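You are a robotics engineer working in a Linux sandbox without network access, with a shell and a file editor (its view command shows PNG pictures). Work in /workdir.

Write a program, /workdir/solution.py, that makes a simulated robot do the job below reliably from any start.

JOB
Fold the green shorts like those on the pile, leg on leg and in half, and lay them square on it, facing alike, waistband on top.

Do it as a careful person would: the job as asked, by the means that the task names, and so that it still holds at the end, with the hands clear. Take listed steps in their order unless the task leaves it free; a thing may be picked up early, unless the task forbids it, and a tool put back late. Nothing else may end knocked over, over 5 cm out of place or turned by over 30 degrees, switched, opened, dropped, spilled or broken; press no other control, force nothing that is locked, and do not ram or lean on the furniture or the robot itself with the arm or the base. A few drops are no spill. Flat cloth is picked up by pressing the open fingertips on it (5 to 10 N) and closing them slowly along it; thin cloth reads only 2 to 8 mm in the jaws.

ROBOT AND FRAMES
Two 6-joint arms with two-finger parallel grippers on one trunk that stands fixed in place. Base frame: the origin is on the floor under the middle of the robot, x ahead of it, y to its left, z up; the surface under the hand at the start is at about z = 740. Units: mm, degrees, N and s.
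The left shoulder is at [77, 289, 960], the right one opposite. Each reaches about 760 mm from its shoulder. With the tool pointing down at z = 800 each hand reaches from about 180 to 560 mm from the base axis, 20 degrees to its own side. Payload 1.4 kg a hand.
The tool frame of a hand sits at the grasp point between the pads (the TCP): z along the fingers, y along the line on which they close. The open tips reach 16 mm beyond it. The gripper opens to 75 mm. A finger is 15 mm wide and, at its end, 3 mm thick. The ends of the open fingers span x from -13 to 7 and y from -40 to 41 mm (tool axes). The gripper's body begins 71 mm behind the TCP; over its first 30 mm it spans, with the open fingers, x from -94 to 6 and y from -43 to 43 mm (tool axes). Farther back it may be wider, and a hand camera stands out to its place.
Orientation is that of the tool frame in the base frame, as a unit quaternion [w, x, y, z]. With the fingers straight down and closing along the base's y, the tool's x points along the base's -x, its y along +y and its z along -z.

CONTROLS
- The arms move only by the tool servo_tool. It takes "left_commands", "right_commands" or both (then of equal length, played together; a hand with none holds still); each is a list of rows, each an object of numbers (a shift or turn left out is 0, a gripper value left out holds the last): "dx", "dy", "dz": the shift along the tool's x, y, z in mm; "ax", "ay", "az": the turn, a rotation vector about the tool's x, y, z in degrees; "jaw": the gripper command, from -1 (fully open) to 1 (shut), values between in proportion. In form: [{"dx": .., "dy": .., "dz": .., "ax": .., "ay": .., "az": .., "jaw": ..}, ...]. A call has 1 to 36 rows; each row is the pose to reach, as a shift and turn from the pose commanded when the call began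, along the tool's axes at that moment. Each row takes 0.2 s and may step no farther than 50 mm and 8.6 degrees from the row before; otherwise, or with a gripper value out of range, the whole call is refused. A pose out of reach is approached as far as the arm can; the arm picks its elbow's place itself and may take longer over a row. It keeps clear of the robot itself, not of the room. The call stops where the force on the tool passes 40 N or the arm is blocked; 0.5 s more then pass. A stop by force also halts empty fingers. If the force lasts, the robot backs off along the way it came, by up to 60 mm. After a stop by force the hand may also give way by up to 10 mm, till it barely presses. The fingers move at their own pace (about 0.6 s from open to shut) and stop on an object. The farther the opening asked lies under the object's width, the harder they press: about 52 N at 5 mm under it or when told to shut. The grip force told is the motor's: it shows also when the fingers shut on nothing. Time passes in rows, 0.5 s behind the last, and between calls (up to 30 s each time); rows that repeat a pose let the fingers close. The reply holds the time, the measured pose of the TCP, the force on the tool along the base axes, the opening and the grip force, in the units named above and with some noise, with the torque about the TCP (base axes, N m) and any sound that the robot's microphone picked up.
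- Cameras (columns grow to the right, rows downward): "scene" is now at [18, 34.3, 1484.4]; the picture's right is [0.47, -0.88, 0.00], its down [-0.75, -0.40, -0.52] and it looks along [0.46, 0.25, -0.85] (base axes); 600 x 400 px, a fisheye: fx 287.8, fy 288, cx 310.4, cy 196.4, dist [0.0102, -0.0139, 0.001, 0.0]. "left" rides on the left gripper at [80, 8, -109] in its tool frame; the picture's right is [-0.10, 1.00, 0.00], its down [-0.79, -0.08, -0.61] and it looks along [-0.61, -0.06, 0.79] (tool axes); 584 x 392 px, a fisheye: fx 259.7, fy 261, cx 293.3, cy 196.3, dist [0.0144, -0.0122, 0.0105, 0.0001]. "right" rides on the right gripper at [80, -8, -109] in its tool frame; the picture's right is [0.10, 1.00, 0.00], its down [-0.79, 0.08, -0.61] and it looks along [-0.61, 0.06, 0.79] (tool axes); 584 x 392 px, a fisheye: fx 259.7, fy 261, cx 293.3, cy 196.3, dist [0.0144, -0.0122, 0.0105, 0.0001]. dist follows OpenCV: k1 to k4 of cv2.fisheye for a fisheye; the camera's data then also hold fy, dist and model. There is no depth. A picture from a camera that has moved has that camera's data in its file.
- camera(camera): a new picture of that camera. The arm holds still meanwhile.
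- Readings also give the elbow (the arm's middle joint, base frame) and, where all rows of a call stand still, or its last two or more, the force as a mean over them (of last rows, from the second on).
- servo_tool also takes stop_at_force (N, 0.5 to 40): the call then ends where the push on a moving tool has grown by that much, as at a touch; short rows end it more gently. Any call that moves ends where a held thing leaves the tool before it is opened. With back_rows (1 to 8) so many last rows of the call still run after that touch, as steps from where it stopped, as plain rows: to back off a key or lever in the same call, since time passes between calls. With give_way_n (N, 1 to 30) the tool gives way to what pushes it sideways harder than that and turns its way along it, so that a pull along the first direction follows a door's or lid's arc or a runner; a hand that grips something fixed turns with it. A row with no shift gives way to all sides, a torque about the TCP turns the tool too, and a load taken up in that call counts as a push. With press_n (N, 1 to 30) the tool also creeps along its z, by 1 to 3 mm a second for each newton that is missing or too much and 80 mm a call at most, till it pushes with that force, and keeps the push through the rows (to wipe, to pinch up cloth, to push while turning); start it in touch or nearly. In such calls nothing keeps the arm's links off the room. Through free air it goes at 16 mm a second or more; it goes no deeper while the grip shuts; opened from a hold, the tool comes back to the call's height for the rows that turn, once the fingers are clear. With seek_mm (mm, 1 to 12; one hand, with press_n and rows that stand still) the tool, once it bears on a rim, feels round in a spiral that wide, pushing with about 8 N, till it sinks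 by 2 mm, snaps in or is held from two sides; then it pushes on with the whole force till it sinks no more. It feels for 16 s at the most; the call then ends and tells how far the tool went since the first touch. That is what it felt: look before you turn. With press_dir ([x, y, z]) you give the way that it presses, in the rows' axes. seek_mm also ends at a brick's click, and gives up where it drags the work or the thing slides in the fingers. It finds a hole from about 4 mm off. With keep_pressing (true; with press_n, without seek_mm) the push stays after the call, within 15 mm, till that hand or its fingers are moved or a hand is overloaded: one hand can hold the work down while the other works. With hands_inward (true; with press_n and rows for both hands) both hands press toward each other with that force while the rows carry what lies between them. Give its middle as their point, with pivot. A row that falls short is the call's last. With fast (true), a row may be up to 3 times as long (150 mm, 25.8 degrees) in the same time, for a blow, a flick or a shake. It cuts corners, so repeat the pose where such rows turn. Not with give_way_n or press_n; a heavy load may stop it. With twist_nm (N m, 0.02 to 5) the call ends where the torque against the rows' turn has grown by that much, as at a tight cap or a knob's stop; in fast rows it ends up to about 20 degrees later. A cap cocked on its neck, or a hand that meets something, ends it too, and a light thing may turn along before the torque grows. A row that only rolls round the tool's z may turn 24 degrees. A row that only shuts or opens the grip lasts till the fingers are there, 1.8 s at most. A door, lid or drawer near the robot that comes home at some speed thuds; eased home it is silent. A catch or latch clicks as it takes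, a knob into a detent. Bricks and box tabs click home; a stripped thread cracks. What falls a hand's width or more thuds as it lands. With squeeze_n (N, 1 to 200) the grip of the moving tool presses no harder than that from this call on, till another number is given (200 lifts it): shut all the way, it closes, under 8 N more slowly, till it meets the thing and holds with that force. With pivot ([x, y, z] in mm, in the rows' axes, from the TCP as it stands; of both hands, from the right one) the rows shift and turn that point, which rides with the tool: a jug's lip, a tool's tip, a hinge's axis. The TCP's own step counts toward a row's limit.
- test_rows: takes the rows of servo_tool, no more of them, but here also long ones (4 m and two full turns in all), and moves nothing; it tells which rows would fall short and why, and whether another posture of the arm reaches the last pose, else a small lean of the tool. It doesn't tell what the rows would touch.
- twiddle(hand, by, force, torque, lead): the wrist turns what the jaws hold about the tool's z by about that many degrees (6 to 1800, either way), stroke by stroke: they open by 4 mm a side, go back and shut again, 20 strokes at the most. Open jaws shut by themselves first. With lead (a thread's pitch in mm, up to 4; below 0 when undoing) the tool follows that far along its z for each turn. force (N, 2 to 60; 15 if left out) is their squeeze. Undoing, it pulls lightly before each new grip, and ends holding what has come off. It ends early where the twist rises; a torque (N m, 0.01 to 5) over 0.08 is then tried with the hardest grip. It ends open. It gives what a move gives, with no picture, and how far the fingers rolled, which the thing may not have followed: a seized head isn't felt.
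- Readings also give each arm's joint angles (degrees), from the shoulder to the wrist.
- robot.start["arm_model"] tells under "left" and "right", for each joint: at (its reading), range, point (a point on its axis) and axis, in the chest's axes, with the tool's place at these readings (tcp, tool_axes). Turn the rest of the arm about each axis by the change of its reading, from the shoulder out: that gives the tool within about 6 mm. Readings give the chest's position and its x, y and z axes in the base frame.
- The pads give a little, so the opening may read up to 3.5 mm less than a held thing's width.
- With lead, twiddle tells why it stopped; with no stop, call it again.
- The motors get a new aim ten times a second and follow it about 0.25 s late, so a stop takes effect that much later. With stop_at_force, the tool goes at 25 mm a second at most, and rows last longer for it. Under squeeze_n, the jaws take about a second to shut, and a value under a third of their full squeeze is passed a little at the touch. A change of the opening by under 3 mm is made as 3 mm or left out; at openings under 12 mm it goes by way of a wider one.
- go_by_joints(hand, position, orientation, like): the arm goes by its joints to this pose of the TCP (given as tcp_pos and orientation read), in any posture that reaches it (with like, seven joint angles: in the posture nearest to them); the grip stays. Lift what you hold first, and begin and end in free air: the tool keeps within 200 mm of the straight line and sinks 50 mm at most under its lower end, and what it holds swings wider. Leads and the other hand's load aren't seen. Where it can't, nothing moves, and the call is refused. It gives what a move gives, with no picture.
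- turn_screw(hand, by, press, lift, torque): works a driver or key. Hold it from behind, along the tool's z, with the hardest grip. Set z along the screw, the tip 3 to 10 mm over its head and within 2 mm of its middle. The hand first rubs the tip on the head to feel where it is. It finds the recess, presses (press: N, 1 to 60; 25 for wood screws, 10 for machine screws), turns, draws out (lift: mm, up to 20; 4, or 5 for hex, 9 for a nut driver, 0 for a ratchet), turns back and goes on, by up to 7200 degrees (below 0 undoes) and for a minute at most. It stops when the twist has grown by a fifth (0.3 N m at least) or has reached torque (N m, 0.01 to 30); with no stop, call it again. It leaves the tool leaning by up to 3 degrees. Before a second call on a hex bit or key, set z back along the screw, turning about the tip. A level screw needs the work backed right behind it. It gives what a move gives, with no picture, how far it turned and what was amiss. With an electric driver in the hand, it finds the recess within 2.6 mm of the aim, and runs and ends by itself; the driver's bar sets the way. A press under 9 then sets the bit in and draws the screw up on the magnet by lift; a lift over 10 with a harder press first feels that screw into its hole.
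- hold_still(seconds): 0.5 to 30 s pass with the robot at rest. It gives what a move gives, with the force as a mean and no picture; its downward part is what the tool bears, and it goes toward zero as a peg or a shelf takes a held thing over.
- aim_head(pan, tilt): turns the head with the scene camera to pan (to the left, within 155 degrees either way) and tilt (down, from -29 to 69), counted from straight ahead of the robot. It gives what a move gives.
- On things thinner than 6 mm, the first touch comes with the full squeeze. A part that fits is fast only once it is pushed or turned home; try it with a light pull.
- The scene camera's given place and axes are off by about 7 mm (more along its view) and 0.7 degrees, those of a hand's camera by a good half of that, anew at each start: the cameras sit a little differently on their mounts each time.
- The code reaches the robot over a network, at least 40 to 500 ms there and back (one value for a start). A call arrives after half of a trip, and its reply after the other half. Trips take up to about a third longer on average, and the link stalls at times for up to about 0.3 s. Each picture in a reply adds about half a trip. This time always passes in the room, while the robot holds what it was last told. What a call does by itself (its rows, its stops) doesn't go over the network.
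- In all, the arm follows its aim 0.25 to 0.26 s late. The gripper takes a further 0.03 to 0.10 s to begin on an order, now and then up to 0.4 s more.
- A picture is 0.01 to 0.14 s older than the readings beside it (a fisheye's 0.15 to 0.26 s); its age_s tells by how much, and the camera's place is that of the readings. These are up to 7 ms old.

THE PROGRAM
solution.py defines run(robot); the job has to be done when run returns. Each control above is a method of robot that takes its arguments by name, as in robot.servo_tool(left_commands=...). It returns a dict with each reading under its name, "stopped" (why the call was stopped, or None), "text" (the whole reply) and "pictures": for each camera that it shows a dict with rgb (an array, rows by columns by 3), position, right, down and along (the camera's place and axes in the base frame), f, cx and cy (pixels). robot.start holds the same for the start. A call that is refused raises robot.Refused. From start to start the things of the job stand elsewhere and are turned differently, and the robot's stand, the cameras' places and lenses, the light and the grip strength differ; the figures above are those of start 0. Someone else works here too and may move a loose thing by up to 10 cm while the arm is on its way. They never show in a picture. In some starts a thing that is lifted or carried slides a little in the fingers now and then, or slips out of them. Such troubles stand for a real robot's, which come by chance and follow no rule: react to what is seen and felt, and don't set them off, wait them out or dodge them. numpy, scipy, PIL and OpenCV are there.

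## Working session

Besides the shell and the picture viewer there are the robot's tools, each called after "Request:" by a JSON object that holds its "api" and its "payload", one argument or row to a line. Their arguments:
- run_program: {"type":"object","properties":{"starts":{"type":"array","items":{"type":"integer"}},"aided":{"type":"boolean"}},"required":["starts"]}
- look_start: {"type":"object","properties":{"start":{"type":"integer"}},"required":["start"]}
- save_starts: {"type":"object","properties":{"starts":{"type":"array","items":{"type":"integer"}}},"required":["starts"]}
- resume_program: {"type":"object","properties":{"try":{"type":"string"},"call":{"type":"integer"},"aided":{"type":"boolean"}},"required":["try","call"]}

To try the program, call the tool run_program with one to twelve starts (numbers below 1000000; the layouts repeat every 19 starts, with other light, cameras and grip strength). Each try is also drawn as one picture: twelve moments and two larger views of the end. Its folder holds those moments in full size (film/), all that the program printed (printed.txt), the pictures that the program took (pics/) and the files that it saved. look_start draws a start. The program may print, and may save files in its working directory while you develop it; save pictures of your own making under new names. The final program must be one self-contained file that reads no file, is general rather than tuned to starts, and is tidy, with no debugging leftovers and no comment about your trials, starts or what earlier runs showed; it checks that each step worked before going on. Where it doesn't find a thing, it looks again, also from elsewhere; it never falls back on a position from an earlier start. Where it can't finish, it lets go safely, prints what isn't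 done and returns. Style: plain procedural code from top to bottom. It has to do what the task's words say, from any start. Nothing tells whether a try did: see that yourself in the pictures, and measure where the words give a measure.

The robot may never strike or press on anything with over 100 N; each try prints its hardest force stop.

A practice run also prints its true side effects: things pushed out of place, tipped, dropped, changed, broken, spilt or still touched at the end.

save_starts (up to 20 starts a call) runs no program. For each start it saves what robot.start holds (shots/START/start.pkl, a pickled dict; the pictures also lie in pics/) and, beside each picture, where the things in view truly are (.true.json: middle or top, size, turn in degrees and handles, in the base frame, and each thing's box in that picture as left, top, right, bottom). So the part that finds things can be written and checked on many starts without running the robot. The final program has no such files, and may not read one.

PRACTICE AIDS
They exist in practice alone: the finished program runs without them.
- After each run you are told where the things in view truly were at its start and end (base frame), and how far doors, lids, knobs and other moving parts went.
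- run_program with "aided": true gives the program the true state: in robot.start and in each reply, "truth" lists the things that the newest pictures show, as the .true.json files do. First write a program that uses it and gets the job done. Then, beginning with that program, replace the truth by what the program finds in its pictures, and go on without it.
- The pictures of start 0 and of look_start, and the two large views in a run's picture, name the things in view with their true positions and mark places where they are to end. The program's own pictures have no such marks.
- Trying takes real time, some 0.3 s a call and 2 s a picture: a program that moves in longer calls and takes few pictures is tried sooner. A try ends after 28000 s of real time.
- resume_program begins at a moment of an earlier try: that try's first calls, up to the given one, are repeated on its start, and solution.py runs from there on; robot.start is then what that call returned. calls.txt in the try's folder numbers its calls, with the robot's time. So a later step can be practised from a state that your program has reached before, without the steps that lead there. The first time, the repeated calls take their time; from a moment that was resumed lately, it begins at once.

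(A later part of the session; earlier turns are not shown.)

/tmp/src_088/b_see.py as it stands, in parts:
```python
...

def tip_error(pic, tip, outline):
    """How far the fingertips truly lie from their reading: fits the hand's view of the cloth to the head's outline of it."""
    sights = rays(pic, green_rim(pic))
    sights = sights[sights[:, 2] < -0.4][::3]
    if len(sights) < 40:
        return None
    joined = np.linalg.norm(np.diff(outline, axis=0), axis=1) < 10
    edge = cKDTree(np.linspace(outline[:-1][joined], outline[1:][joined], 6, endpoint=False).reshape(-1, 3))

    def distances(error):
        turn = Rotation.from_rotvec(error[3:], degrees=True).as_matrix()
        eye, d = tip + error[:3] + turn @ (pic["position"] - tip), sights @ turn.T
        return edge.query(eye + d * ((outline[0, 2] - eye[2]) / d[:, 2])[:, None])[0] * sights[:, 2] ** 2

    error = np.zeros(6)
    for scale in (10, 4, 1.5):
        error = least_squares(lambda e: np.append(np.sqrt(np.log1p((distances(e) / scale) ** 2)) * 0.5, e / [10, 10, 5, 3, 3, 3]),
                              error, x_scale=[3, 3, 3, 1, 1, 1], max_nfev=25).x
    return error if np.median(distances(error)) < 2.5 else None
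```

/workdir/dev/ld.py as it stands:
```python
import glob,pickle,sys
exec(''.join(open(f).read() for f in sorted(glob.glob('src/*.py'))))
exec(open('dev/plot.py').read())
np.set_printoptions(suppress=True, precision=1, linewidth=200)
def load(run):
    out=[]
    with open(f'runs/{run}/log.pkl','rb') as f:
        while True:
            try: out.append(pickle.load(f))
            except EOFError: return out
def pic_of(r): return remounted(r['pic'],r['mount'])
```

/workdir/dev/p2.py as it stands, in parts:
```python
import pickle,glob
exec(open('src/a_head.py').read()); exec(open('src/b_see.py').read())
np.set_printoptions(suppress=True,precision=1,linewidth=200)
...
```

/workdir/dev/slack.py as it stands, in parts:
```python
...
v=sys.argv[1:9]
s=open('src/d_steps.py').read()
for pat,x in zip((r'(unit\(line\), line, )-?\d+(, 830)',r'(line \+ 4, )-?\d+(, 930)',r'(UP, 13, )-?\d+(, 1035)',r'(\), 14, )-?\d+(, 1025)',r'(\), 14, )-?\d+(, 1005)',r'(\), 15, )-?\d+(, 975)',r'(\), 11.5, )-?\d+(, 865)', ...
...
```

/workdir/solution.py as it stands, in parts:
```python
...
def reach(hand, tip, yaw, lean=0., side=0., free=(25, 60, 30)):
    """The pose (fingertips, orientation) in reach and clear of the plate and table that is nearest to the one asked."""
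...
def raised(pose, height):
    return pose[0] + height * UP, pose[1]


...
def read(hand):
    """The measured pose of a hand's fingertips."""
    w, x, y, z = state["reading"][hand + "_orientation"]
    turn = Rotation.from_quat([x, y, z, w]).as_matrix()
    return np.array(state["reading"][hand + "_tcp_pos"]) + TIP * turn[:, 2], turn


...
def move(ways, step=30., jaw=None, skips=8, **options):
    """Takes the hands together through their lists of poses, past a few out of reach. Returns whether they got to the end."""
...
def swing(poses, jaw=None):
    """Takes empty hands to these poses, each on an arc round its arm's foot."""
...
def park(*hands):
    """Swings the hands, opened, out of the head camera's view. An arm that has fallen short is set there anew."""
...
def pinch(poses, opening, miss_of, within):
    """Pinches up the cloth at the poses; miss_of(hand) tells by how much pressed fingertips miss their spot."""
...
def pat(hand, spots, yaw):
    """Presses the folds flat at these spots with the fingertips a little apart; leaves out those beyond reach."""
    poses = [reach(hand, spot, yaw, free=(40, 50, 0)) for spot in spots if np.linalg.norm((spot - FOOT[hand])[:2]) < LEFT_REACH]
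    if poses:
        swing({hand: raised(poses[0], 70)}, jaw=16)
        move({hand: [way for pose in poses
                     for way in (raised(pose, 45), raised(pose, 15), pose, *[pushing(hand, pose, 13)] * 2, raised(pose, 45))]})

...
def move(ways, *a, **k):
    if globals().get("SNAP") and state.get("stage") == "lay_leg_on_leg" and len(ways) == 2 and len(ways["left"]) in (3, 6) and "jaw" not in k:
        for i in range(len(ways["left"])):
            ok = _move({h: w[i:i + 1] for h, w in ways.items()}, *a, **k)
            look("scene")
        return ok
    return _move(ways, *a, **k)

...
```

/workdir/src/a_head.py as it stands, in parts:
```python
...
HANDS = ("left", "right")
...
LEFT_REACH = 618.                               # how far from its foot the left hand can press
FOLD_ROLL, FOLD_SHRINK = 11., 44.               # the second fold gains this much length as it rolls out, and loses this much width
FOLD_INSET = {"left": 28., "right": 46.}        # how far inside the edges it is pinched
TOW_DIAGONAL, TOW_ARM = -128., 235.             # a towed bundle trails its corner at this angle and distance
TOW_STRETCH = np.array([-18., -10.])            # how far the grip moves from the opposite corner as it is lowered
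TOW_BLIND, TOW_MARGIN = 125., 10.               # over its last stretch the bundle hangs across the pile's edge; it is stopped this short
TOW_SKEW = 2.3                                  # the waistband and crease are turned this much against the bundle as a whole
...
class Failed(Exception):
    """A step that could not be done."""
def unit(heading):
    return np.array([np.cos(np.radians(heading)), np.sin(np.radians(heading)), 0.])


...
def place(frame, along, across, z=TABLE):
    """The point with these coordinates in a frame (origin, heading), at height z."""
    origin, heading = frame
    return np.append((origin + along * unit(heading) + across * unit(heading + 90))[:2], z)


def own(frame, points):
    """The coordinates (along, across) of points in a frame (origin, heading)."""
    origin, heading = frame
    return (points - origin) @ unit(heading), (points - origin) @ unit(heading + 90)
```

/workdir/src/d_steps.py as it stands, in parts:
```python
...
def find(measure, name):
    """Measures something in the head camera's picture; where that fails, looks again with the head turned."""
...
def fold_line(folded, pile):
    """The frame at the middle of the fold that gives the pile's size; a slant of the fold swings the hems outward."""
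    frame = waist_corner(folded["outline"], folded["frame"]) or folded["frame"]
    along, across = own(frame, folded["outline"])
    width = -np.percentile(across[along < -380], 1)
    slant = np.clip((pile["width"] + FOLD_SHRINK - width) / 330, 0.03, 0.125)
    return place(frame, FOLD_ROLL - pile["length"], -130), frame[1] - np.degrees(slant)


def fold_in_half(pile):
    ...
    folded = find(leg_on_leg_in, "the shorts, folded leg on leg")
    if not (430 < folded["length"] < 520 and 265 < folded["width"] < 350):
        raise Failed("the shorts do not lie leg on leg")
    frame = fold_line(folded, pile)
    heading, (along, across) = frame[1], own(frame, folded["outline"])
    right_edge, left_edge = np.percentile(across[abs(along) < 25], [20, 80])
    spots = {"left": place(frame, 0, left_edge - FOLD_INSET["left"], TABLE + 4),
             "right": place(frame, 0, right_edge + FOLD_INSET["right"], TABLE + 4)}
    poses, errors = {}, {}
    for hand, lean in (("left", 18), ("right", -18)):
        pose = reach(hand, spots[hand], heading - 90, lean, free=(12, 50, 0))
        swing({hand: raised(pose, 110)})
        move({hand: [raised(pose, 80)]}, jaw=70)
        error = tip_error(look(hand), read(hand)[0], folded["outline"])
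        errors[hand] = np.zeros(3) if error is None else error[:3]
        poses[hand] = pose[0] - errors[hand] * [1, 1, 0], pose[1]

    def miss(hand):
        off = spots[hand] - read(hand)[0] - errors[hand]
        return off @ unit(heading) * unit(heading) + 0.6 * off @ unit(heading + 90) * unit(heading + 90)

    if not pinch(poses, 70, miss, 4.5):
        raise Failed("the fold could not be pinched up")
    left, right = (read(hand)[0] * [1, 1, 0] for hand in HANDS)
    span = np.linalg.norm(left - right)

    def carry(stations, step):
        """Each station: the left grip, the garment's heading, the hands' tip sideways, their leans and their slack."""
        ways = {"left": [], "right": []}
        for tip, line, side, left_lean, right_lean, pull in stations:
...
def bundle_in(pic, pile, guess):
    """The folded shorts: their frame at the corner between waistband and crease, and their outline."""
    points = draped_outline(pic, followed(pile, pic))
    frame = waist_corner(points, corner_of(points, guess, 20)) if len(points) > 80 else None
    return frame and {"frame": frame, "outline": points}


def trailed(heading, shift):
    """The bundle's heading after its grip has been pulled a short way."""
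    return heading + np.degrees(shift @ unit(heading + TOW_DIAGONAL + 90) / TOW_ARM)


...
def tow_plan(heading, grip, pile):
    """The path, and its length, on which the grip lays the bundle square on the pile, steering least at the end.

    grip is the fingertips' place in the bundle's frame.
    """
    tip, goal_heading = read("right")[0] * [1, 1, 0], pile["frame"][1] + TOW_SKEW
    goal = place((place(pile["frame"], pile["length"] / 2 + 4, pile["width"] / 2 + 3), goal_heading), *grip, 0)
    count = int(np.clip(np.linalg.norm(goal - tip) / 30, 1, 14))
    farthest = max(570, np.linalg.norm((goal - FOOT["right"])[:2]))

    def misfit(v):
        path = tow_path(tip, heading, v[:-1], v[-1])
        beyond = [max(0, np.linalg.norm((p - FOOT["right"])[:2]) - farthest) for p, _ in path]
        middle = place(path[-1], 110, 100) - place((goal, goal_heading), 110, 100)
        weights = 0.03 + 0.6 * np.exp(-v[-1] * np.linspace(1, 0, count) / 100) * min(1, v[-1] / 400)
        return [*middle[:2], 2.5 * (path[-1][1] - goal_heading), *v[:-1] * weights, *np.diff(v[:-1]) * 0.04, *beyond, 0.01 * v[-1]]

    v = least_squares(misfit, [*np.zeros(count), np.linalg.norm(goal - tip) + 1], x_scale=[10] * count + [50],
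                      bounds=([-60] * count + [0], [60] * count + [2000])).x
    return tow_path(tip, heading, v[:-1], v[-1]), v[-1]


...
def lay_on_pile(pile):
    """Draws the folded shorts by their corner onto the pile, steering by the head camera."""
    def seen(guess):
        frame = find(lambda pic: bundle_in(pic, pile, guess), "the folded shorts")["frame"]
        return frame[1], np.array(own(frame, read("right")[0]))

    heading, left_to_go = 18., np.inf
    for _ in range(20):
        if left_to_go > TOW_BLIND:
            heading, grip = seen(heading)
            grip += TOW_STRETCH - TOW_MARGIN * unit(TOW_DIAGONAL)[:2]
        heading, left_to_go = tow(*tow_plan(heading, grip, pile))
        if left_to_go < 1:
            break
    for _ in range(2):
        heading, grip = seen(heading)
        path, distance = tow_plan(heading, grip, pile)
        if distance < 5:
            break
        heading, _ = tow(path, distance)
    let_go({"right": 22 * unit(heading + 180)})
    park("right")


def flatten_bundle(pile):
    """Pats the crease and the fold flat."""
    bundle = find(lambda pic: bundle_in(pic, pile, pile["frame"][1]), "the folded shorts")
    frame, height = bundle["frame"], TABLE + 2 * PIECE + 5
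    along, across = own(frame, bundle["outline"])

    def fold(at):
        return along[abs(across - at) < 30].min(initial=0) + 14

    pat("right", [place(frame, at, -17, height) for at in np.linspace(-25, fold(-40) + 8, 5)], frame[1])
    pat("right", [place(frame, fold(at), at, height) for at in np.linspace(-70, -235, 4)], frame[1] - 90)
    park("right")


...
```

```bash
cd /workdir && cp -r src /tmp/src_089 && python3 - <<'E'
import re
s=open('src/a_head.py').read()
s=s.replace("FOLD_ROLL, FOLD_SHRINK = 11., 44.","FOLD_ROLL, FOLD_SHRINK = 11., 41.")
s=s.replace('FOLD_INSET = {"left": 28., "right": 46.} ','FOLD_INSET = {"left": 24., "right": 49.} ')
s=s.replace("TOW_BLIND, TOW_MARGIN =","TOW_SETTLE = np.array([22., -25.])              # how its length and width on the pile differ from those seen on the table\nTOW_BLIND, TOW_MARGIN =")
open('src/a_head.py','w').write(s)
s=open('src/b_see.py').read()
s=s[:s.index('\n\ndef tip_error')]
open('src/b_see.py','w').write(s)
s=open('src/d_steps.py').read()
s=s.replace("/ 330, 0.03, 0.125)","/ 330, 0.03, 0.165)")
old=s[s.index('    poses, errors = {}, {}\n'):s.index('    if not pinch(poses, 70, miss, 4.5):')]
new='''    poses = {hand: reach(hand, spots[hand], heading - 90, lean, free=(12, 50, 0)) for hand, lean in zip(HANDS, (18, -18))}
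    for hand, pose in poses.items():
        swing({hand: raised(pose, 110)})
        move({hand: [raised(pose, 80)]}, jaw=70)

    def miss(hand):
        along, across = own((read(hand)[0], heading), spots[hand])
        return along * unit(heading) + 0.6 * across * unit(heading + 90)

'''
s=s.replace(old,new)
s=s.replace('''    grip is the fingertips' place in the bundle's frame.
''','''    grip is the fingertips' place from the bundle's middle, in the bundle's axes.
''')
s=s.replace('''    goal = place((place(pile["frame"], pile["length"] / 2 + 4, pile["width"] / 2 + 3), goal_heading), *grip, 0)
''','''    goal = place((pile["frame"][0], goal_heading), *grip, 0)
''')
s=s.replace('''        middle = place(path[-1], 110, 100) - place((goal, goal_heading), 110, 100)
''','''        middle = place(path[-1], *-grip) - pile["frame"][0]
''')
old=s[s.index('    def seen(guess):'):s.index('    for _ in range(20):\n        if left_to_go')]
new='''    bundle = find(lambda pic: bundle_in(pic, pile, 18), "the folded shorts")
    along, across = own(bundle["frame"], bundle["outline"])
    size = np.array([-np.median([fold_at(bundle, at) for at in range(-30, -200, -20)]), -np.percentile(across, 1)])
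    like = np.array([pile["length"], pile["width"]])
    if (abs(size - like) > 60).any():
        raise Failed("the shorts do not lie folded in half")
    to_corner = np.clip(size + TOW_SETTLE, like - 30, like + 30) / 2

    def seen(guess):
        frame = find(lambda pic: bundle_in(pic, pile, guess), "the folded shorts")["frame"]
        return frame[1], own(frame, read("right")[0]) + to_corner

    heading, left_to_go = bundle["frame"][1], np.inf
'''
new=new.replace('''    along, across = own(bundle["frame"], bundle["outline"])
''','').replace("-np.percentile(across, 1)])",'-np.percentile(own(bundle["frame"], bundle["outline"])[1], 1)])')
s=s.replace(old,new)
s=s.replace('''def trailed(heading, shift):''','''def fold_at(bundle, level):
    """How far along its frame the bundle's folded edge lies, at this level across it."""
    along, across = own(bundle["frame"], bundle["outline"])
    return along[abs(across - level) < 25].min(initial=0)


def trailed(heading, shift):''')
old=s[s.index('    along, across = own(frame, bundle["outline"])\n\n    def fold(at):'):s.index('    park("right")\n\n\ndef check_result')]
new='''    pat("right", [place(frame, at, -17, height) for at in np.linspace(-25, fold_at(bundle, -40) + 22, 5)], frame[1])
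    pat("right", [place(frame, fold_at(bundle, at) + 14, at, height) for at in np.linspace(-70, -235, 4)], frame[1] - 90)
'''
s=s.replace(old,new)
open('src/d_steps.py','w').write(s)
E
diff /tmp/src_089/d_steps.py src/d_steps.py; tail -5 src/b_see.py; python3 dev/build.py y4; python3 -m pyflakes solution.py 2>/dev/null | head
```

```text
227c227
<     slant = np.clip((pile["width"] + FOLD_SHRINK - width) / 330, 0.03, 0.125)
---
>     slant = np.clip((pile["width"] + FOLD_SHRINK - width) / 330, 0.03, 0.165)
244,246c244,245
<     poses, errors = {}, {}
<     for hand, lean in (("left", 18), ("right", -18)):
<         pose = reach(hand, spots[hand], heading - 90, lean, free=(12, 50, 0))
---
>     poses = {hand: reach(hand, spots[hand], heading - 90, lean, free=(12, 50, 0)) for hand, lean in zip(HANDS, (18, -18))}
>     for hand, pose in poses.items():
249,251d247
<         error = tip_error(look(hand), read(hand)[0], folded["outline"])
<         errors[hand] = np.zeros(3) if error is None else error[:3]
<         poses[hand] = pose[0] - errors[hand] * [1, 1, 0], pose[1]
254,255c250,251
<         off = spots[hand] - read(hand)[0] - errors[hand]
<         return off @ unit(heading) * unit(heading) + 0.6 * off @ unit(heading + 90) * unit(heading + 90)
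---
>         along, across = own((read(hand)[0], heading), spots[hand])
>         return along * unit(heading) + 0.6 * across * unit(heading + 90)
287a284,289
> def fold_at(bundle, level):
>     """How far along its frame the bundle's folded edge lies, at this level across it."""
>     along, across = own(bundle["frame"], bundle["outline"])
>     return along[abs(across - level) < 25].min(initial=0)
> 
> 
307c309
<     grip is the fingertips' place in the bundle's frame.
---
>     grip is the fingertips' place from the bundle's middle, in the bundle's axes.
310c312
<     goal = place((place(pile["frame"], pile["length"] / 2 + 4, pile["width"] / 2 + 3), goal_heading), *grip, 0)
---
>     goal = place((pile["frame"][0], goal_heading), *grip, 0)
317c319
<         middle = place(path[-1], 110, 100) - place((goal, goal_heading), 110, 100)
---
>         middle = place(path[-1], *-grip) - pile["frame"][0]
340a343,349
>     bundle = find(lambda pic: bundle_in(pic, pile, 18), "the folded shorts")
>     size = np.array([-np.median([fold_at(bundle, at) for at in range(-30, -200, -20)]), -np.percentile(own(bundle["frame"], bundle["outline"])[1], 1)])
>     like = np.array([pile["length"], pile["width"]])
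>     if (abs(size - like) > 60).any():
>         raise Failed("the shorts do not lie folded in half")
>     to_corner = np.clip(size + TOW_SETTLE, like - 30, like + 30) / 2
> 
343c352
<         return frame[1], np.array(own(frame, read("right")[0]))
---
>         return frame[1], own(frame, read("right")[0]) + to_corner
345c354
<     heading, left_to_go = 18., np.inf
---
>     heading, left_to_go = bundle["frame"][1], np.inf
367,373c376,377
<     along, across = own(frame, bundle["outline"])
< 
<     def fold(at):
<         return along[abs(across - at) < 30].min(initial=0) + 14
< 
<     pat("right", [place(frame, at, -17, height) for at in np.linspace(-25, fold(-40) + 8, 5)], frame[1])
<     pat("right", [place(frame, fold(at), at, height) for at in np.linspace(-70, -235, 4)], frame[1] - 90)
---
>     pat("right", [place(frame, at, -17, height) for at in np.linspace(-25, fold_at(bundle, -40) + 22, 5)], frame[1])
>     pat("right", [place(frame, fold_at(bundle, at) + 14, at, height) for at in np.linspace(-70, -235, 4)], frame[1] - 90)
            return None
        seen.append(pixels[row][dark[row]].mean(0))
        expected.append(tip + turn @ [4.3, side, 0])
    fit = least_squares(lambda e: np.append((project(remounted(pic, e), expected) - seen) / 0.8, e / [3, 3, 5, 0.3, 0.3, 0.3]), np.zeros(6))
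    return fit.x if fit.cost < 12 else None
```

```bash
cd /workdir && for d in runs/089* runs/088* runs/087* runs/086*; do echo $d $(grep -o '\[[0-9]*s\]' $d/log.txt | tr -d '[]s' | awk '{s+=$1} END {print s}') $(stat -c '%y' $d/log.txt | cut -c12-19); done; nproc
```

```text
runs/089_start126 1714 03:53:36
runs/089_start128 1562 03:50:35
runs/089_start129 1603 03:51:46
runs/089_start130 1701 03:53:04
runs/089_start131 1596 03:51:12
runs/089_start132 1723 03:53:41
runs/088_start114 1677 03:12:09
runs/088_start118 1649 03:11:57
runs/088_start119 1595 03:11:14
runs/088_start121 1690 03:13:09
runs/088_start122 1789 03:14:34
runs/088_start125 1762 03:13:45
runs/087_start10 73 02:41:20
runs/086_start10 1564 02:27:30
runs/086_start13 1441 02:24:52
runs/086_start3 1649 02:28:28
runs/086_start9 1561 02:26:47
2
```

Request:
{"api": "run_program", "payload": {
  "starts": [133,134,135,136,137,139,141,142,143,147,149,150],
  "aided": true
}}

```text
start 133: the program ran to its end; ended at 326 s after 154 calls; force stops 0; side effects: none; picture: runs/090_start133/film.png
truly, at the start (base frame, mm): green shorts middle [463.0, 15.0, 743.0], its own corners (two of the hem, then the upper outer ends) [[242.0, 344.0, 746.0], [209.0, -289.0, 746.0], [694.0, -195.0, 747.0], [714.0, 197.0, 751.0]], the middle of its top edge [705.0, 3.0, 742.0], 100% lying open
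truly, at the end (base frame, mm): green shorts middle [398.0, -580.0, 781.0], its own corners (two of the hem, then the upper outer ends) [[530.0, -693.0, 745.0], [496.0, -726.0, 770.0], [551.0, -600.0, 808.0], [546.0, -605.0, 773.0]], the middle of its top edge [514.0, -424.0, 775.0], 32% lying open; folded beige shorts middle [399.0, -587.0, 764.0], turned -78.0 degrees; folded blue shorts middle [394.0, -582.0, 748.0], turned -81.0 degrees
truly, parts that move: radio volume knob turns from 0 (shut) to 270 (open) degrees: 0 at the start, 0 to 0 on the way, 0 at the end; radio tuning knob turns from 0 (shut) to 270 (open) degrees: 0 at the start, 0 to 0 on the way, 0 at the end
Done: the shorts lie folded on the pile.

start 134: the program ran to its end; ended at 268 s after 136 calls; force stops 0; side effects: none; picture: runs/090_start134/film.png
truly, at the start (base frame, mm): green shorts middle [528.0, -65.0, 743.0], its own corners (two of the hem, then the upper outer ends) [[272.0, 237.0, 746.0], [309.0, -396.0, 747.0], [781.0, -249.0, 747.0], [757.0, 143.0, 751.0]], the middle of its top edge [770.0, -51.0, 742.0], 100% lying open; folded beige shorts middle [385.0, -619.0, 764.0], turned -82.0 degrees; folded blue shorts middle [379.0, -616.0, 748.0], turned -84.0 degrees
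truly, at the end (base frame, mm): green shorts middle [364.0, -604.0, 780.0], its own corners (two of the hem, then the upper outer ends) [[483.0, -740.0, 783.0], [465.0, -755.0, 772.0], [516.0, -649.0, 782.0], [518.0, -604.0, 778.0]], the middle of its top edge [478.0, -460.0, 785.0], 32% lying open; folded beige shorts middle [385.0, -619.0, 764.0], turned -82.0 degrees; folded blue shorts middle [379.0, -616.0, 748.0], turned -84.0 degrees
truly, parts that move: radio tuning knob turns from 0 (shut) to 270 (open) degrees: 0 at the start, 0 to 0 on the way, 0 at the end; radio volume knob turns from 0 (shut) to 270 (open) degrees: 0 at the start, 0 to 0 on the way, 0 at the end
Done: the shorts lie folded on the pile.

start 135: the program ran to its end; ended at 285 s after 133 calls; force stops 0; side effects: none; picture: runs/090_start135/film.png
truly, at the start (base frame, mm): green shorts middle [458.0, 16.0, 743.0], its own corners (two of the hem, then the upper outer ends) [[170.0, 288.0, 746.0], [277.0, -337.0, 746.0], [729.0, -139.0, 747.0], [663.0, 248.0, 751.0]], the middle of its top edge [697.0, 56.0, 742.0], 100% lying open
truly, at the end (base frame, mm): green shorts middle [409.0, -650.0, 780.0], its own corners (two of the hem, then the upper outer ends) [[489.0, -805.0, 783.0], [463.0, -829.0, 762.0], [564.0, -710.0, 789.0], [566.0, -685.0, 765.0]], the middle of its top edge [561.0, -517.0, 788.0], 33% lying open; folded beige shorts middle [407.0, -654.0, 764.0], turned -92.0 degrees; folded blue shorts middle [399.0, -652.0, 748.0], turned -95.0 degrees
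truly, parts that move: radio volume knob turns from 0 (shut) to 270 (open) degrees: 0 at the start, 0 to 0 on the way, 0 at the end; radio tuning knob turns from 0 (shut) to 270 (open) degrees: 0 at the start, 0 to 0 on the way, 0 at the end
Done: the shorts lie folded on the pile.

start 136: the program ran to its end; ended at 268 s after 144 calls; force stops 0; side effects: none; picture: runs/090_start136/film.png
truly, at the start (base frame, mm): green shorts middle [488.0, 39.0, 743.0], its own corners (two of the hem, then the upper outer ends) [[299.0, 387.0, 747.0], [207.0, -240.0, 747.0], [698.0, -192.0, 747.0], [755.0, 197.0, 751.0]], the middle of its top edge [727.0, 4.0, 742.0], 100% lying open
truly, at the end (base frame, mm): green shorts middle [412.0, -606.0, 781.0], its own corners (two of the hem, then the upper outer ends) [[533.0, -750.0, 768.0], [499.0, -762.0, 766.0], [570.0, -633.0, 796.0], [573.0, -598.0, 773.0]], the middle of its top edge [531.0, -450.0, 782.0], 33% lying open; folded beige shorts middle [420.0, -612.0, 764.0], turned -77.0 degrees; folded blue shorts middle [414.0, -606.0, 748.0], turned -79.0 degrees
truly, parts that move: radio volume knob turns from 0 (shut) to 270 (open) degrees: 0 at the start, 0 to 0 on the way, 0 at the end; radio tuning knob turns from 0 (shut) to 270 (open) degrees: 0 at the start, 0 to 0 on the way, 0 at the end
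Done: the shorts lie folded on the pile.

start 137: the program ran to its end; ended at 307 s after 154 calls; force stops 0; side effects: none; picture: runs/090_start137/film.png
truly, at the start (base frame, mm): green shorts middle [506.0, 32.0, 743.0], its own corners (two of the hem, then the upper outer ends) [[250.0, 335.0, 746.0], [287.0, -298.0, 746.0], [759.0, -152.0, 747.0], [735.0, 240.0, 751.0]], the middle of its top edge [748.0, 46.0, 742.0], 100% lying open
truly, at the end (base frame, mm): green shorts middle [338.0, -511.0, 780.0], its own corners (two of the hem, then the upper outer ends) [[424.0, -675.0, 791.0], [418.0, -675.0, 773.0], [496.0, -548.0, 797.0], [502.0, -523.0, 780.0]], the middle of its top edge [467.0, -359.0, 783.0], 31% lying open; folded beige shorts middle [368.0, -527.0, 764.0], turned -85.0 degrees; folded blue shorts middle [362.0, -526.0, 748.0], turned -87.0 degrees
truly, parts that move: radio volume knob turns from 0 (shut) to 270 (open) degrees: 0 at the start, 0 to 0 on the way, 0 at the end; radio tuning knob turns from 0 (shut) to 270 (open) degrees: 0 at the start, 0 to 0 on the way, 0 at the end
Done: the shorts lie folded on the pile.

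start 139: the program ran to its end; ended at 268 s after 140 calls; force stops 0; side effects: none; picture: runs/090_start139/film.png
truly, at the start (base frame, mm): green shorts middle [460.0, 23.0, 743.0], its own corners (two of the hem, then the upper outer ends) [[205.0, 326.0, 746.0], [240.0, -307.0, 746.0], [712.0, -162.0, 747.0], [690.0, 230.0, 751.0]], the middle of its top edge [702.0, 36.0, 742.0], 100% lying open; folded beige shorts middle [395.0, -586.0, 764.0], turned -104.0 degrees; folded blue shorts middle [394.0, -575.0, 748.0], turned -107.0 degrees
truly, at the end (base frame, mm): green shorts middle [385.0, -556.0, 781.0], its own corners (two of the hem, then the upper outer ends) [[446.0, -735.0, 772.0], [414.0, -740.0, 773.0], [515.0, -639.0, 791.0], [515.0, -617.0, 774.0]], the middle of its top edge [551.0, -449.0, 785.0], 33% lying open; folded beige shorts middle [395.0, -586.0, 764.0], turned -104.0 degrees; folded blue shorts middle [394.0, -575.0, 748.0], turned -107.0 degrees
truly, parts that move: radio volume knob turns from 0 (shut) to 270 (open) degrees: 0 at the start, 0 to 0 on the way, 0 at the end; radio tuning knob turns from 0 (shut) to 270 (open) degrees: 0 at the start, 0 to 0 on the way, 0 at the end
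Done: the shorts lie folded on the pile.

start 141: the program ran to its end; ended at 284 s after 145 calls; force stops 0; side effects: none; picture: runs/090_start141/film.png
truly, at the start (base frame, mm): green shorts middle [532.0, 133.0, 743.0], its own corners (two of the hem, then the upper outer ends) [[308.0, 460.0, 746.0], [281.0, -173.0, 746.0], [765.0, -75.0, 747.0], [781.0, 317.0, 751.0]], the middle of its top edge [774.0, 123.0, 742.0], 100% lying open
truly, at the end (base frame, mm): green shorts middle [428.0, -519.0, 781.0], its own corners (two of the hem, then the upper outer ends) [[526.0, -685.0, 780.0], [501.0, -690.0, 766.0], [587.0, -526.0, 803.0], [586.0, -535.0, 776.0]], the middle of its top edge [544.0, -357.0, 775.0], 32% lying open; folded beige shorts middle [448.0, -530.0, 764.0], turned -81.0 degrees
truly, parts that move: radio volume knob turns from 0 (shut) to 270 (open) degrees: 0 at the start, 0 to 0 on the way, 0 at the end; radio tuning knob turns from 0 (shut) to 270 (open) degrees: 0 at the start, 0 to 0 on the way, 0 at the end
Done: the shorts lie folded on the pile.

start 142: the program ran to its end; ended at 330 s after 160 calls; force stops 0; side effects: none; picture: runs/090_start142/film.png
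truly, at the start (base frame, mm): green shorts middle [459.0, -46.0, 743.0], its own corners (two of the hem, then the upper outer ends) [[257.0, 295.0, 746.0], [188.0, -335.0, 746.0], [678.0, -269.0, 747.0], [720.0, 122.0, 751.0]], the middle of its top edge [700.0, -72.0, 742.0], 100% lying open
truly, at the end (base frame, mm): green shorts middle [418.0, -724.0, 780.0], its own corners (two of the hem, then the upper outer ends) [[557.0, -846.0, 767.0], [536.0, -858.0, 757.0], [585.0, -695.0, 771.0], [566.0, -695.0, 745.0]], the middle of its top edge [483.0, -542.0, 775.0], 32% lying open; folded beige shorts middle [405.0, -728.0, 764.0], turned -64.0 degrees; folded blue shorts middle [387.0, -715.0, 748.0], turned -67.0 degrees
truly, parts that move: radio volume knob turns from 0 (shut) to 270 (open) degrees: 0 at the start, 0 to 0 on the way, 0 at the end; radio tuning knob turns from 0 (shut) to 270 (open) degrees: 0 at the start, 0 to 0 on the way, 0 at the end
Not done: the shorts are not square on the pile: their edges lie [ 22. -32. -10.   6.] mm beyond it (far, near, left, right)

start 143: the program ran to its end; ended at 285 s after 139 calls; force stops 0; side effects: none; picture: runs/090_start143/film.png
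truly, at the start (base frame, mm): green shorts middle [490.0, -35.0, 743.0], its own corners (two of the hem, then the upper outer ends) [[199.0, 234.0, 746.0], [313.0, -390.0, 746.0], [763.0, -187.0, 747.0], [692.0, 199.0, 751.0]], the middle of its top edge [728.0, 8.0, 742.0], 100% lying open
truly, at the end (base frame, mm): green shorts middle [418.0, -668.0, 781.0], its own corners (two of the hem, then the upper outer ends) [[556.0, -790.0, 772.0], [527.0, -796.0, 772.0], [580.0, -651.0, 804.0], [581.0, -650.0, 770.0]], the middle of its top edge [504.0, -484.0, 777.0], 32% lying open; folded beige shorts middle [424.0, -669.0, 764.0], turned -65.0 degrees; folded blue shorts middle [406.0, -656.0, 748.0], turned -68.0 degrees
truly, parts that move: radio volume knob turns from 0 (shut) to 270 (open) degrees: 0 at the start, 0 to 0 on the way, 0 at the end; radio tuning knob turns from 0 (shut) to 270 (open) degrees: 0 at the start, 0 to 0 on the way, 0 at the end
Done: the shorts lie folded on the pile.

start 147: the program ran to its end; ended at 305 s after 132 calls; force stops 0; side effects: none; picture: runs/090_start147/film.png
truly, at the start (base frame, mm): green shorts middle [476.0, 132.0, 743.0], its own corners (two of the hem, then the upper outer ends) [[182.0, 398.0, 746.0], [303.0, -225.0, 746.0], [751.0, -17.0, 747.0], [676.0, 368.0, 751.0]], the middle of its top edge [714.0, 178.0, 742.0], 100% lying open
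truly, at the end (base frame, mm): green shorts middle [431.0, -522.0, 781.0], its own corners (two of the hem, then the upper outer ends) [[513.0, -690.0, 784.0], [488.0, -696.0, 763.0], [586.0, -560.0, 801.0], [587.0, -561.0, 775.0]], the middle of its top edge [573.0, -373.0, 777.0], 32% lying open; folded beige shorts middle [440.0, -528.0, 764.0], turned -86.0 degrees
truly, parts that move: radio volume knob turns from 0 (shut) to 270 (open) degrees: 0 at the start, 0 to 0 on the way, 0 at the end; radio tuning knob turns from 0 (shut) to 270 (open) degrees: 0 at the start, 0 to 0 on the way, 0 at the end
Done: the shorts lie folded on the pile.

start 149: the program ran to its end; ended at 299 s after 147 calls; force stops 0; side effects: none; picture: runs/090_start149/film.png
truly, at the start (base frame, mm): green shorts middle [473.0, -1.0, 743.0], its own corners (two of the hem, then the upper outer ends) [[229.0, 311.0, 746.0], [242.0, -323.0, 746.0], [719.0, -194.0, 747.0], [710.0, 198.0, 751.0]], the middle of its top edge [715.0, 4.0, 742.0], 100% lying open
truly, at the end (base frame, mm): green shorts middle [402.0, -614.0, 781.0], its own corners (two of the hem, then the upper outer ends) [[523.0, -743.0, 797.0], [515.0, -757.0, 773.0], [560.0, -605.0, 808.0], [563.0, -598.0, 774.0]], the middle of its top edge [496.0, -434.0, 779.0], 32% lying open; folded beige shorts middle [425.0, -628.0, 764.0], turned -68.0 degrees; folded blue shorts middle [410.0, -617.0, 748.0], turned -71.0 degrees
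truly, parts that move: radio volume knob turns from 0 (shut) to 270 (open) degrees: 0 at the start, 0 to 0 on the way, 0 at the end; radio tuning knob turns from 0 (shut) to 270 (open) degrees: 0 at the start, 0 to 0 on the way, 0 at the end
Done: the shorts lie folded on the pile.

start 150: the program ran to its end; ended at 296 s after 129 calls; force stops 0; side effects: none; picture: runs/090_start150/film.png
truly, at the start (base frame, mm): green shorts middle [439.0, 90.0, 743.0], its own corners (two of the hem, then the upper outer ends) [[184.0, 393.0, 746.0], [219.0, -240.0, 746.0], [691.0, -94.0, 747.0], [669.0, 298.0, 751.0]], the middle of its top edge [681.0, 104.0, 742.0], 100% lying open; folded beige shorts middle [441.0, -484.0, 764.0], turned -93.0 degrees; folded blue shorts middle [432.0, -481.0, 748.0], turned -96.0 degrees
truly, at the end (base frame, mm): green shorts middle [432.0, -477.0, 781.0], its own corners (two of the hem, then the upper outer ends) [[495.0, -644.0, 781.0], [480.0, -651.0, 771.0], [576.0, -540.0, 805.0], [577.0, -535.0, 773.0]], the middle of its top edge [591.0, -357.0, 779.0], 31% lying open
truly, parts that move: radio volume knob turns from 0 (shut) to 270 (open) degrees: 0 at the start, 0 to 0 on the way, 0 at the end; radio tuning knob turns from 0 (shut) to 270 (open) degrees: 0 at the start, 0 to 0 on the way, 0 at the end
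Done: the shorts lie folded on the pile.
```

```bash
cd /workdir && python3 dev/fin.py 090 4 && python3 dev/f1.py | tail -12
```

```text
090_start133 mid (0,7) hems (106,-131) (66,-156) waist (146,-44) (140,-48) (146,136) fold (-122,137) (-122,-135) L 268 W 294 seen a -127..155 c -147..148 top 808.0
090_start134 mid (-19,18) hems (80,-133) (60,-146) waist (126,-48) (134,-4) (114,145) fold (-140,145) (-134,-138) L 274 W 305 seen a -147..131 c -145..168 top 795.0
090_start135 mid (2,4) hems (87,-148) (62,-173) waist (159,-50) (160,-25) (149,142) fold (-127,124) (-111,-165) L 287 W 315 seen a -129..161 c -155..152 top 798.0
090_start136 mid (-6,8) hems (79,-160) (43,-164) waist (141,-54) (152,-21) (145,133) fold (-119,133) (-123,-146) L 275 W 306 seen a -138..152 c -149..157 top 803.0
090_start137 mid (-28,19) hems (43,-152) (37,-152) waist (126,-32) (134,-8) (113,159) fold (-148,140) (-134,-141) L 282 W 320 seen a -152..133 c -156..177 top 798.0
090_start139 mid (-17,27) hems (86,-132) (56,-145) waist (129,-22) (124,-1) (118,171) fold (-137,-127) (86,-132) L 267 W 315 seen a -148..133 c -137..175 top 802.0
090_start141 mid (-18,14) hems (53,-165) (27,-166) waist (138,-18) (136,-27) (122,156) fold (-133,146) (-139,-138) L 277 W 324 seen a -143..145 c -157..174 top 803.0
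090_start142 mid (13,-2) hems (85,-173) (61,-174) waist (176,-49) (159,-41) (152,133) fold (-113,108) (-105,-168) L 289 W 307 seen a -114..170 c -169..146 top 801.0
090_start143 mid (-5,3) hems (68,-165) (40,-159) waist (149,-50) (150,-49) (151,134) fold (-130,120) (-125,-139) L 281 W 299 seen a -133..153 c -165..153 top 804.0
090_start147 mid (-9,7) hems (62,-167) (36,-171) waist (143,-42) (144,-43) (143,145) fold (-120,139) (-132,-142) L 277 W 316 seen a -142..155 c -169..155 top 801.0
090_start149 mid (-16,22) hems (48,-143) (35,-153) waist (134,-29) (139,-24) (139,153) fold (-126,149) (-137,-128) L 276 W 307 seen a -144..141 c -155..172 top 808.0
090_start150 mid (-7,6) hems (67,-156) (53,-164) waist (141,-46) (141,-41) (143,137) fold (-135,-128) (67,-156) L 278 W 302 seen a -137..153 c -153..152 top 805.0
088_start114  plan  5.8 (seen  7.1) ach  2.2 -0.2 diff  -6.0 | te x  -0.4   1.5 read   -4   -2 shut    3   -2 | width  303 true  294 W  309 L  289 min  305  285 h -0.5 | fold -263 got -277 nz   1
088_start118  plan  4.6 (seen  5.5) ach  1.3 -0.8 diff  -5.4 | te x  -0.7   2.1 read   -1    0 shut    8    0 | width  313 true  317 W  317 L  278 min  314  274 h -1.0 | fold -269 got -282 nz  14
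088_start119  plan  5.2 (seen  7.1) ach  2.9  0.5 diff  -4.6 | te x   5.4   1.5 read   -7   -0 shut   -1   -5 | width  301 true  298 W  315 L  295 min  310  287 h -2.5 | fold -268 got -287 nz  13
088_start121  plan  4.7 (seen  5.3) ach  3.7  1.7 diff  -3.0 | te x  -2.1  -3.2 read    0    2 shut    8   -1 | width  312 true  309 W  329 L  292 min  327  292 h -3.0 | fold -268 got -293 nz  14
088_start122  plan  3.5 (seen  5.1) ach  0.0 -2.2 diff  -5.8 | te x  -4.2   1.2 read   -0   -0 shut    9   -8 | width  313 true  319 W  317 L  289 min  310  276 h -2.5 | fold -265 got -276 nz   5
088_start125  plan  5.4 (seen  7.2) ach  4.2  2.3 diff  -3.1 | te x   5.9   7.8 read   -6   -7 shut    3   -3 | width  296 true  303 W  320 L  288 min  322  286 h -3.5 | fold -264 got -293 nz   5
089_start126  plan  5.9 (seen  6.9) ach  4.4  1.7 diff  -4.1 | te x   3.9   2.3 read   -7   -3 shut    5    2 | width  305 true  309 W  316 L  286 min  319  283 h -3.5 | fold -261 got -288 nz   3
089_start128  plan  5.8 (seen  7.2) ach  5.8  4.8 diff  -1.0 | te x  -3.1   0.1 read    1   -4 shut    4   -4 | width  300 true  298 W  341 L  295 min  350  275 h -11.0 | fold -261 got -292 nz   1
089_start129  plan  7.1 (seen  5.9) ach  2.7  0.0 diff  -7.1 | te x   9.9   0.9 read  -12   -4 shut    1  -10 | width  312 true  292 W  305 L  288 min  301  282 h -0.5 | fold -261 got -286 nz  18
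089_start130  plan  5.9 (seen  6.8) ach  0.1 -2.3 diff  -8.3 | te x   8.7  -2.0 read  -10    2 shut   -4    5 | width  306 true  308 W  290 L  284 min  287  274 h  1.0 | fold -258 got -276 nz   7
089_start131  plan  5.0 (seen  7.1) ach  4.2  2.5 diff  -2.5 | te x  -5.6   2.4 read    7   -4 shut   12    1 | width  292 true  284 W  306 L  271 min  314  260 h -6.0 | fold -261 got -278 nz   1
089_start132  plan  5.4 (seen  7.2) ach  7.4  5.5 diff   0.1 | te x  -1.8   7.6 read    1   -6 shut   11   -5 | width  290 true  284 W  328 L  294 min  337  283 h -6.5 | fold -261 got -291 nz   1
```

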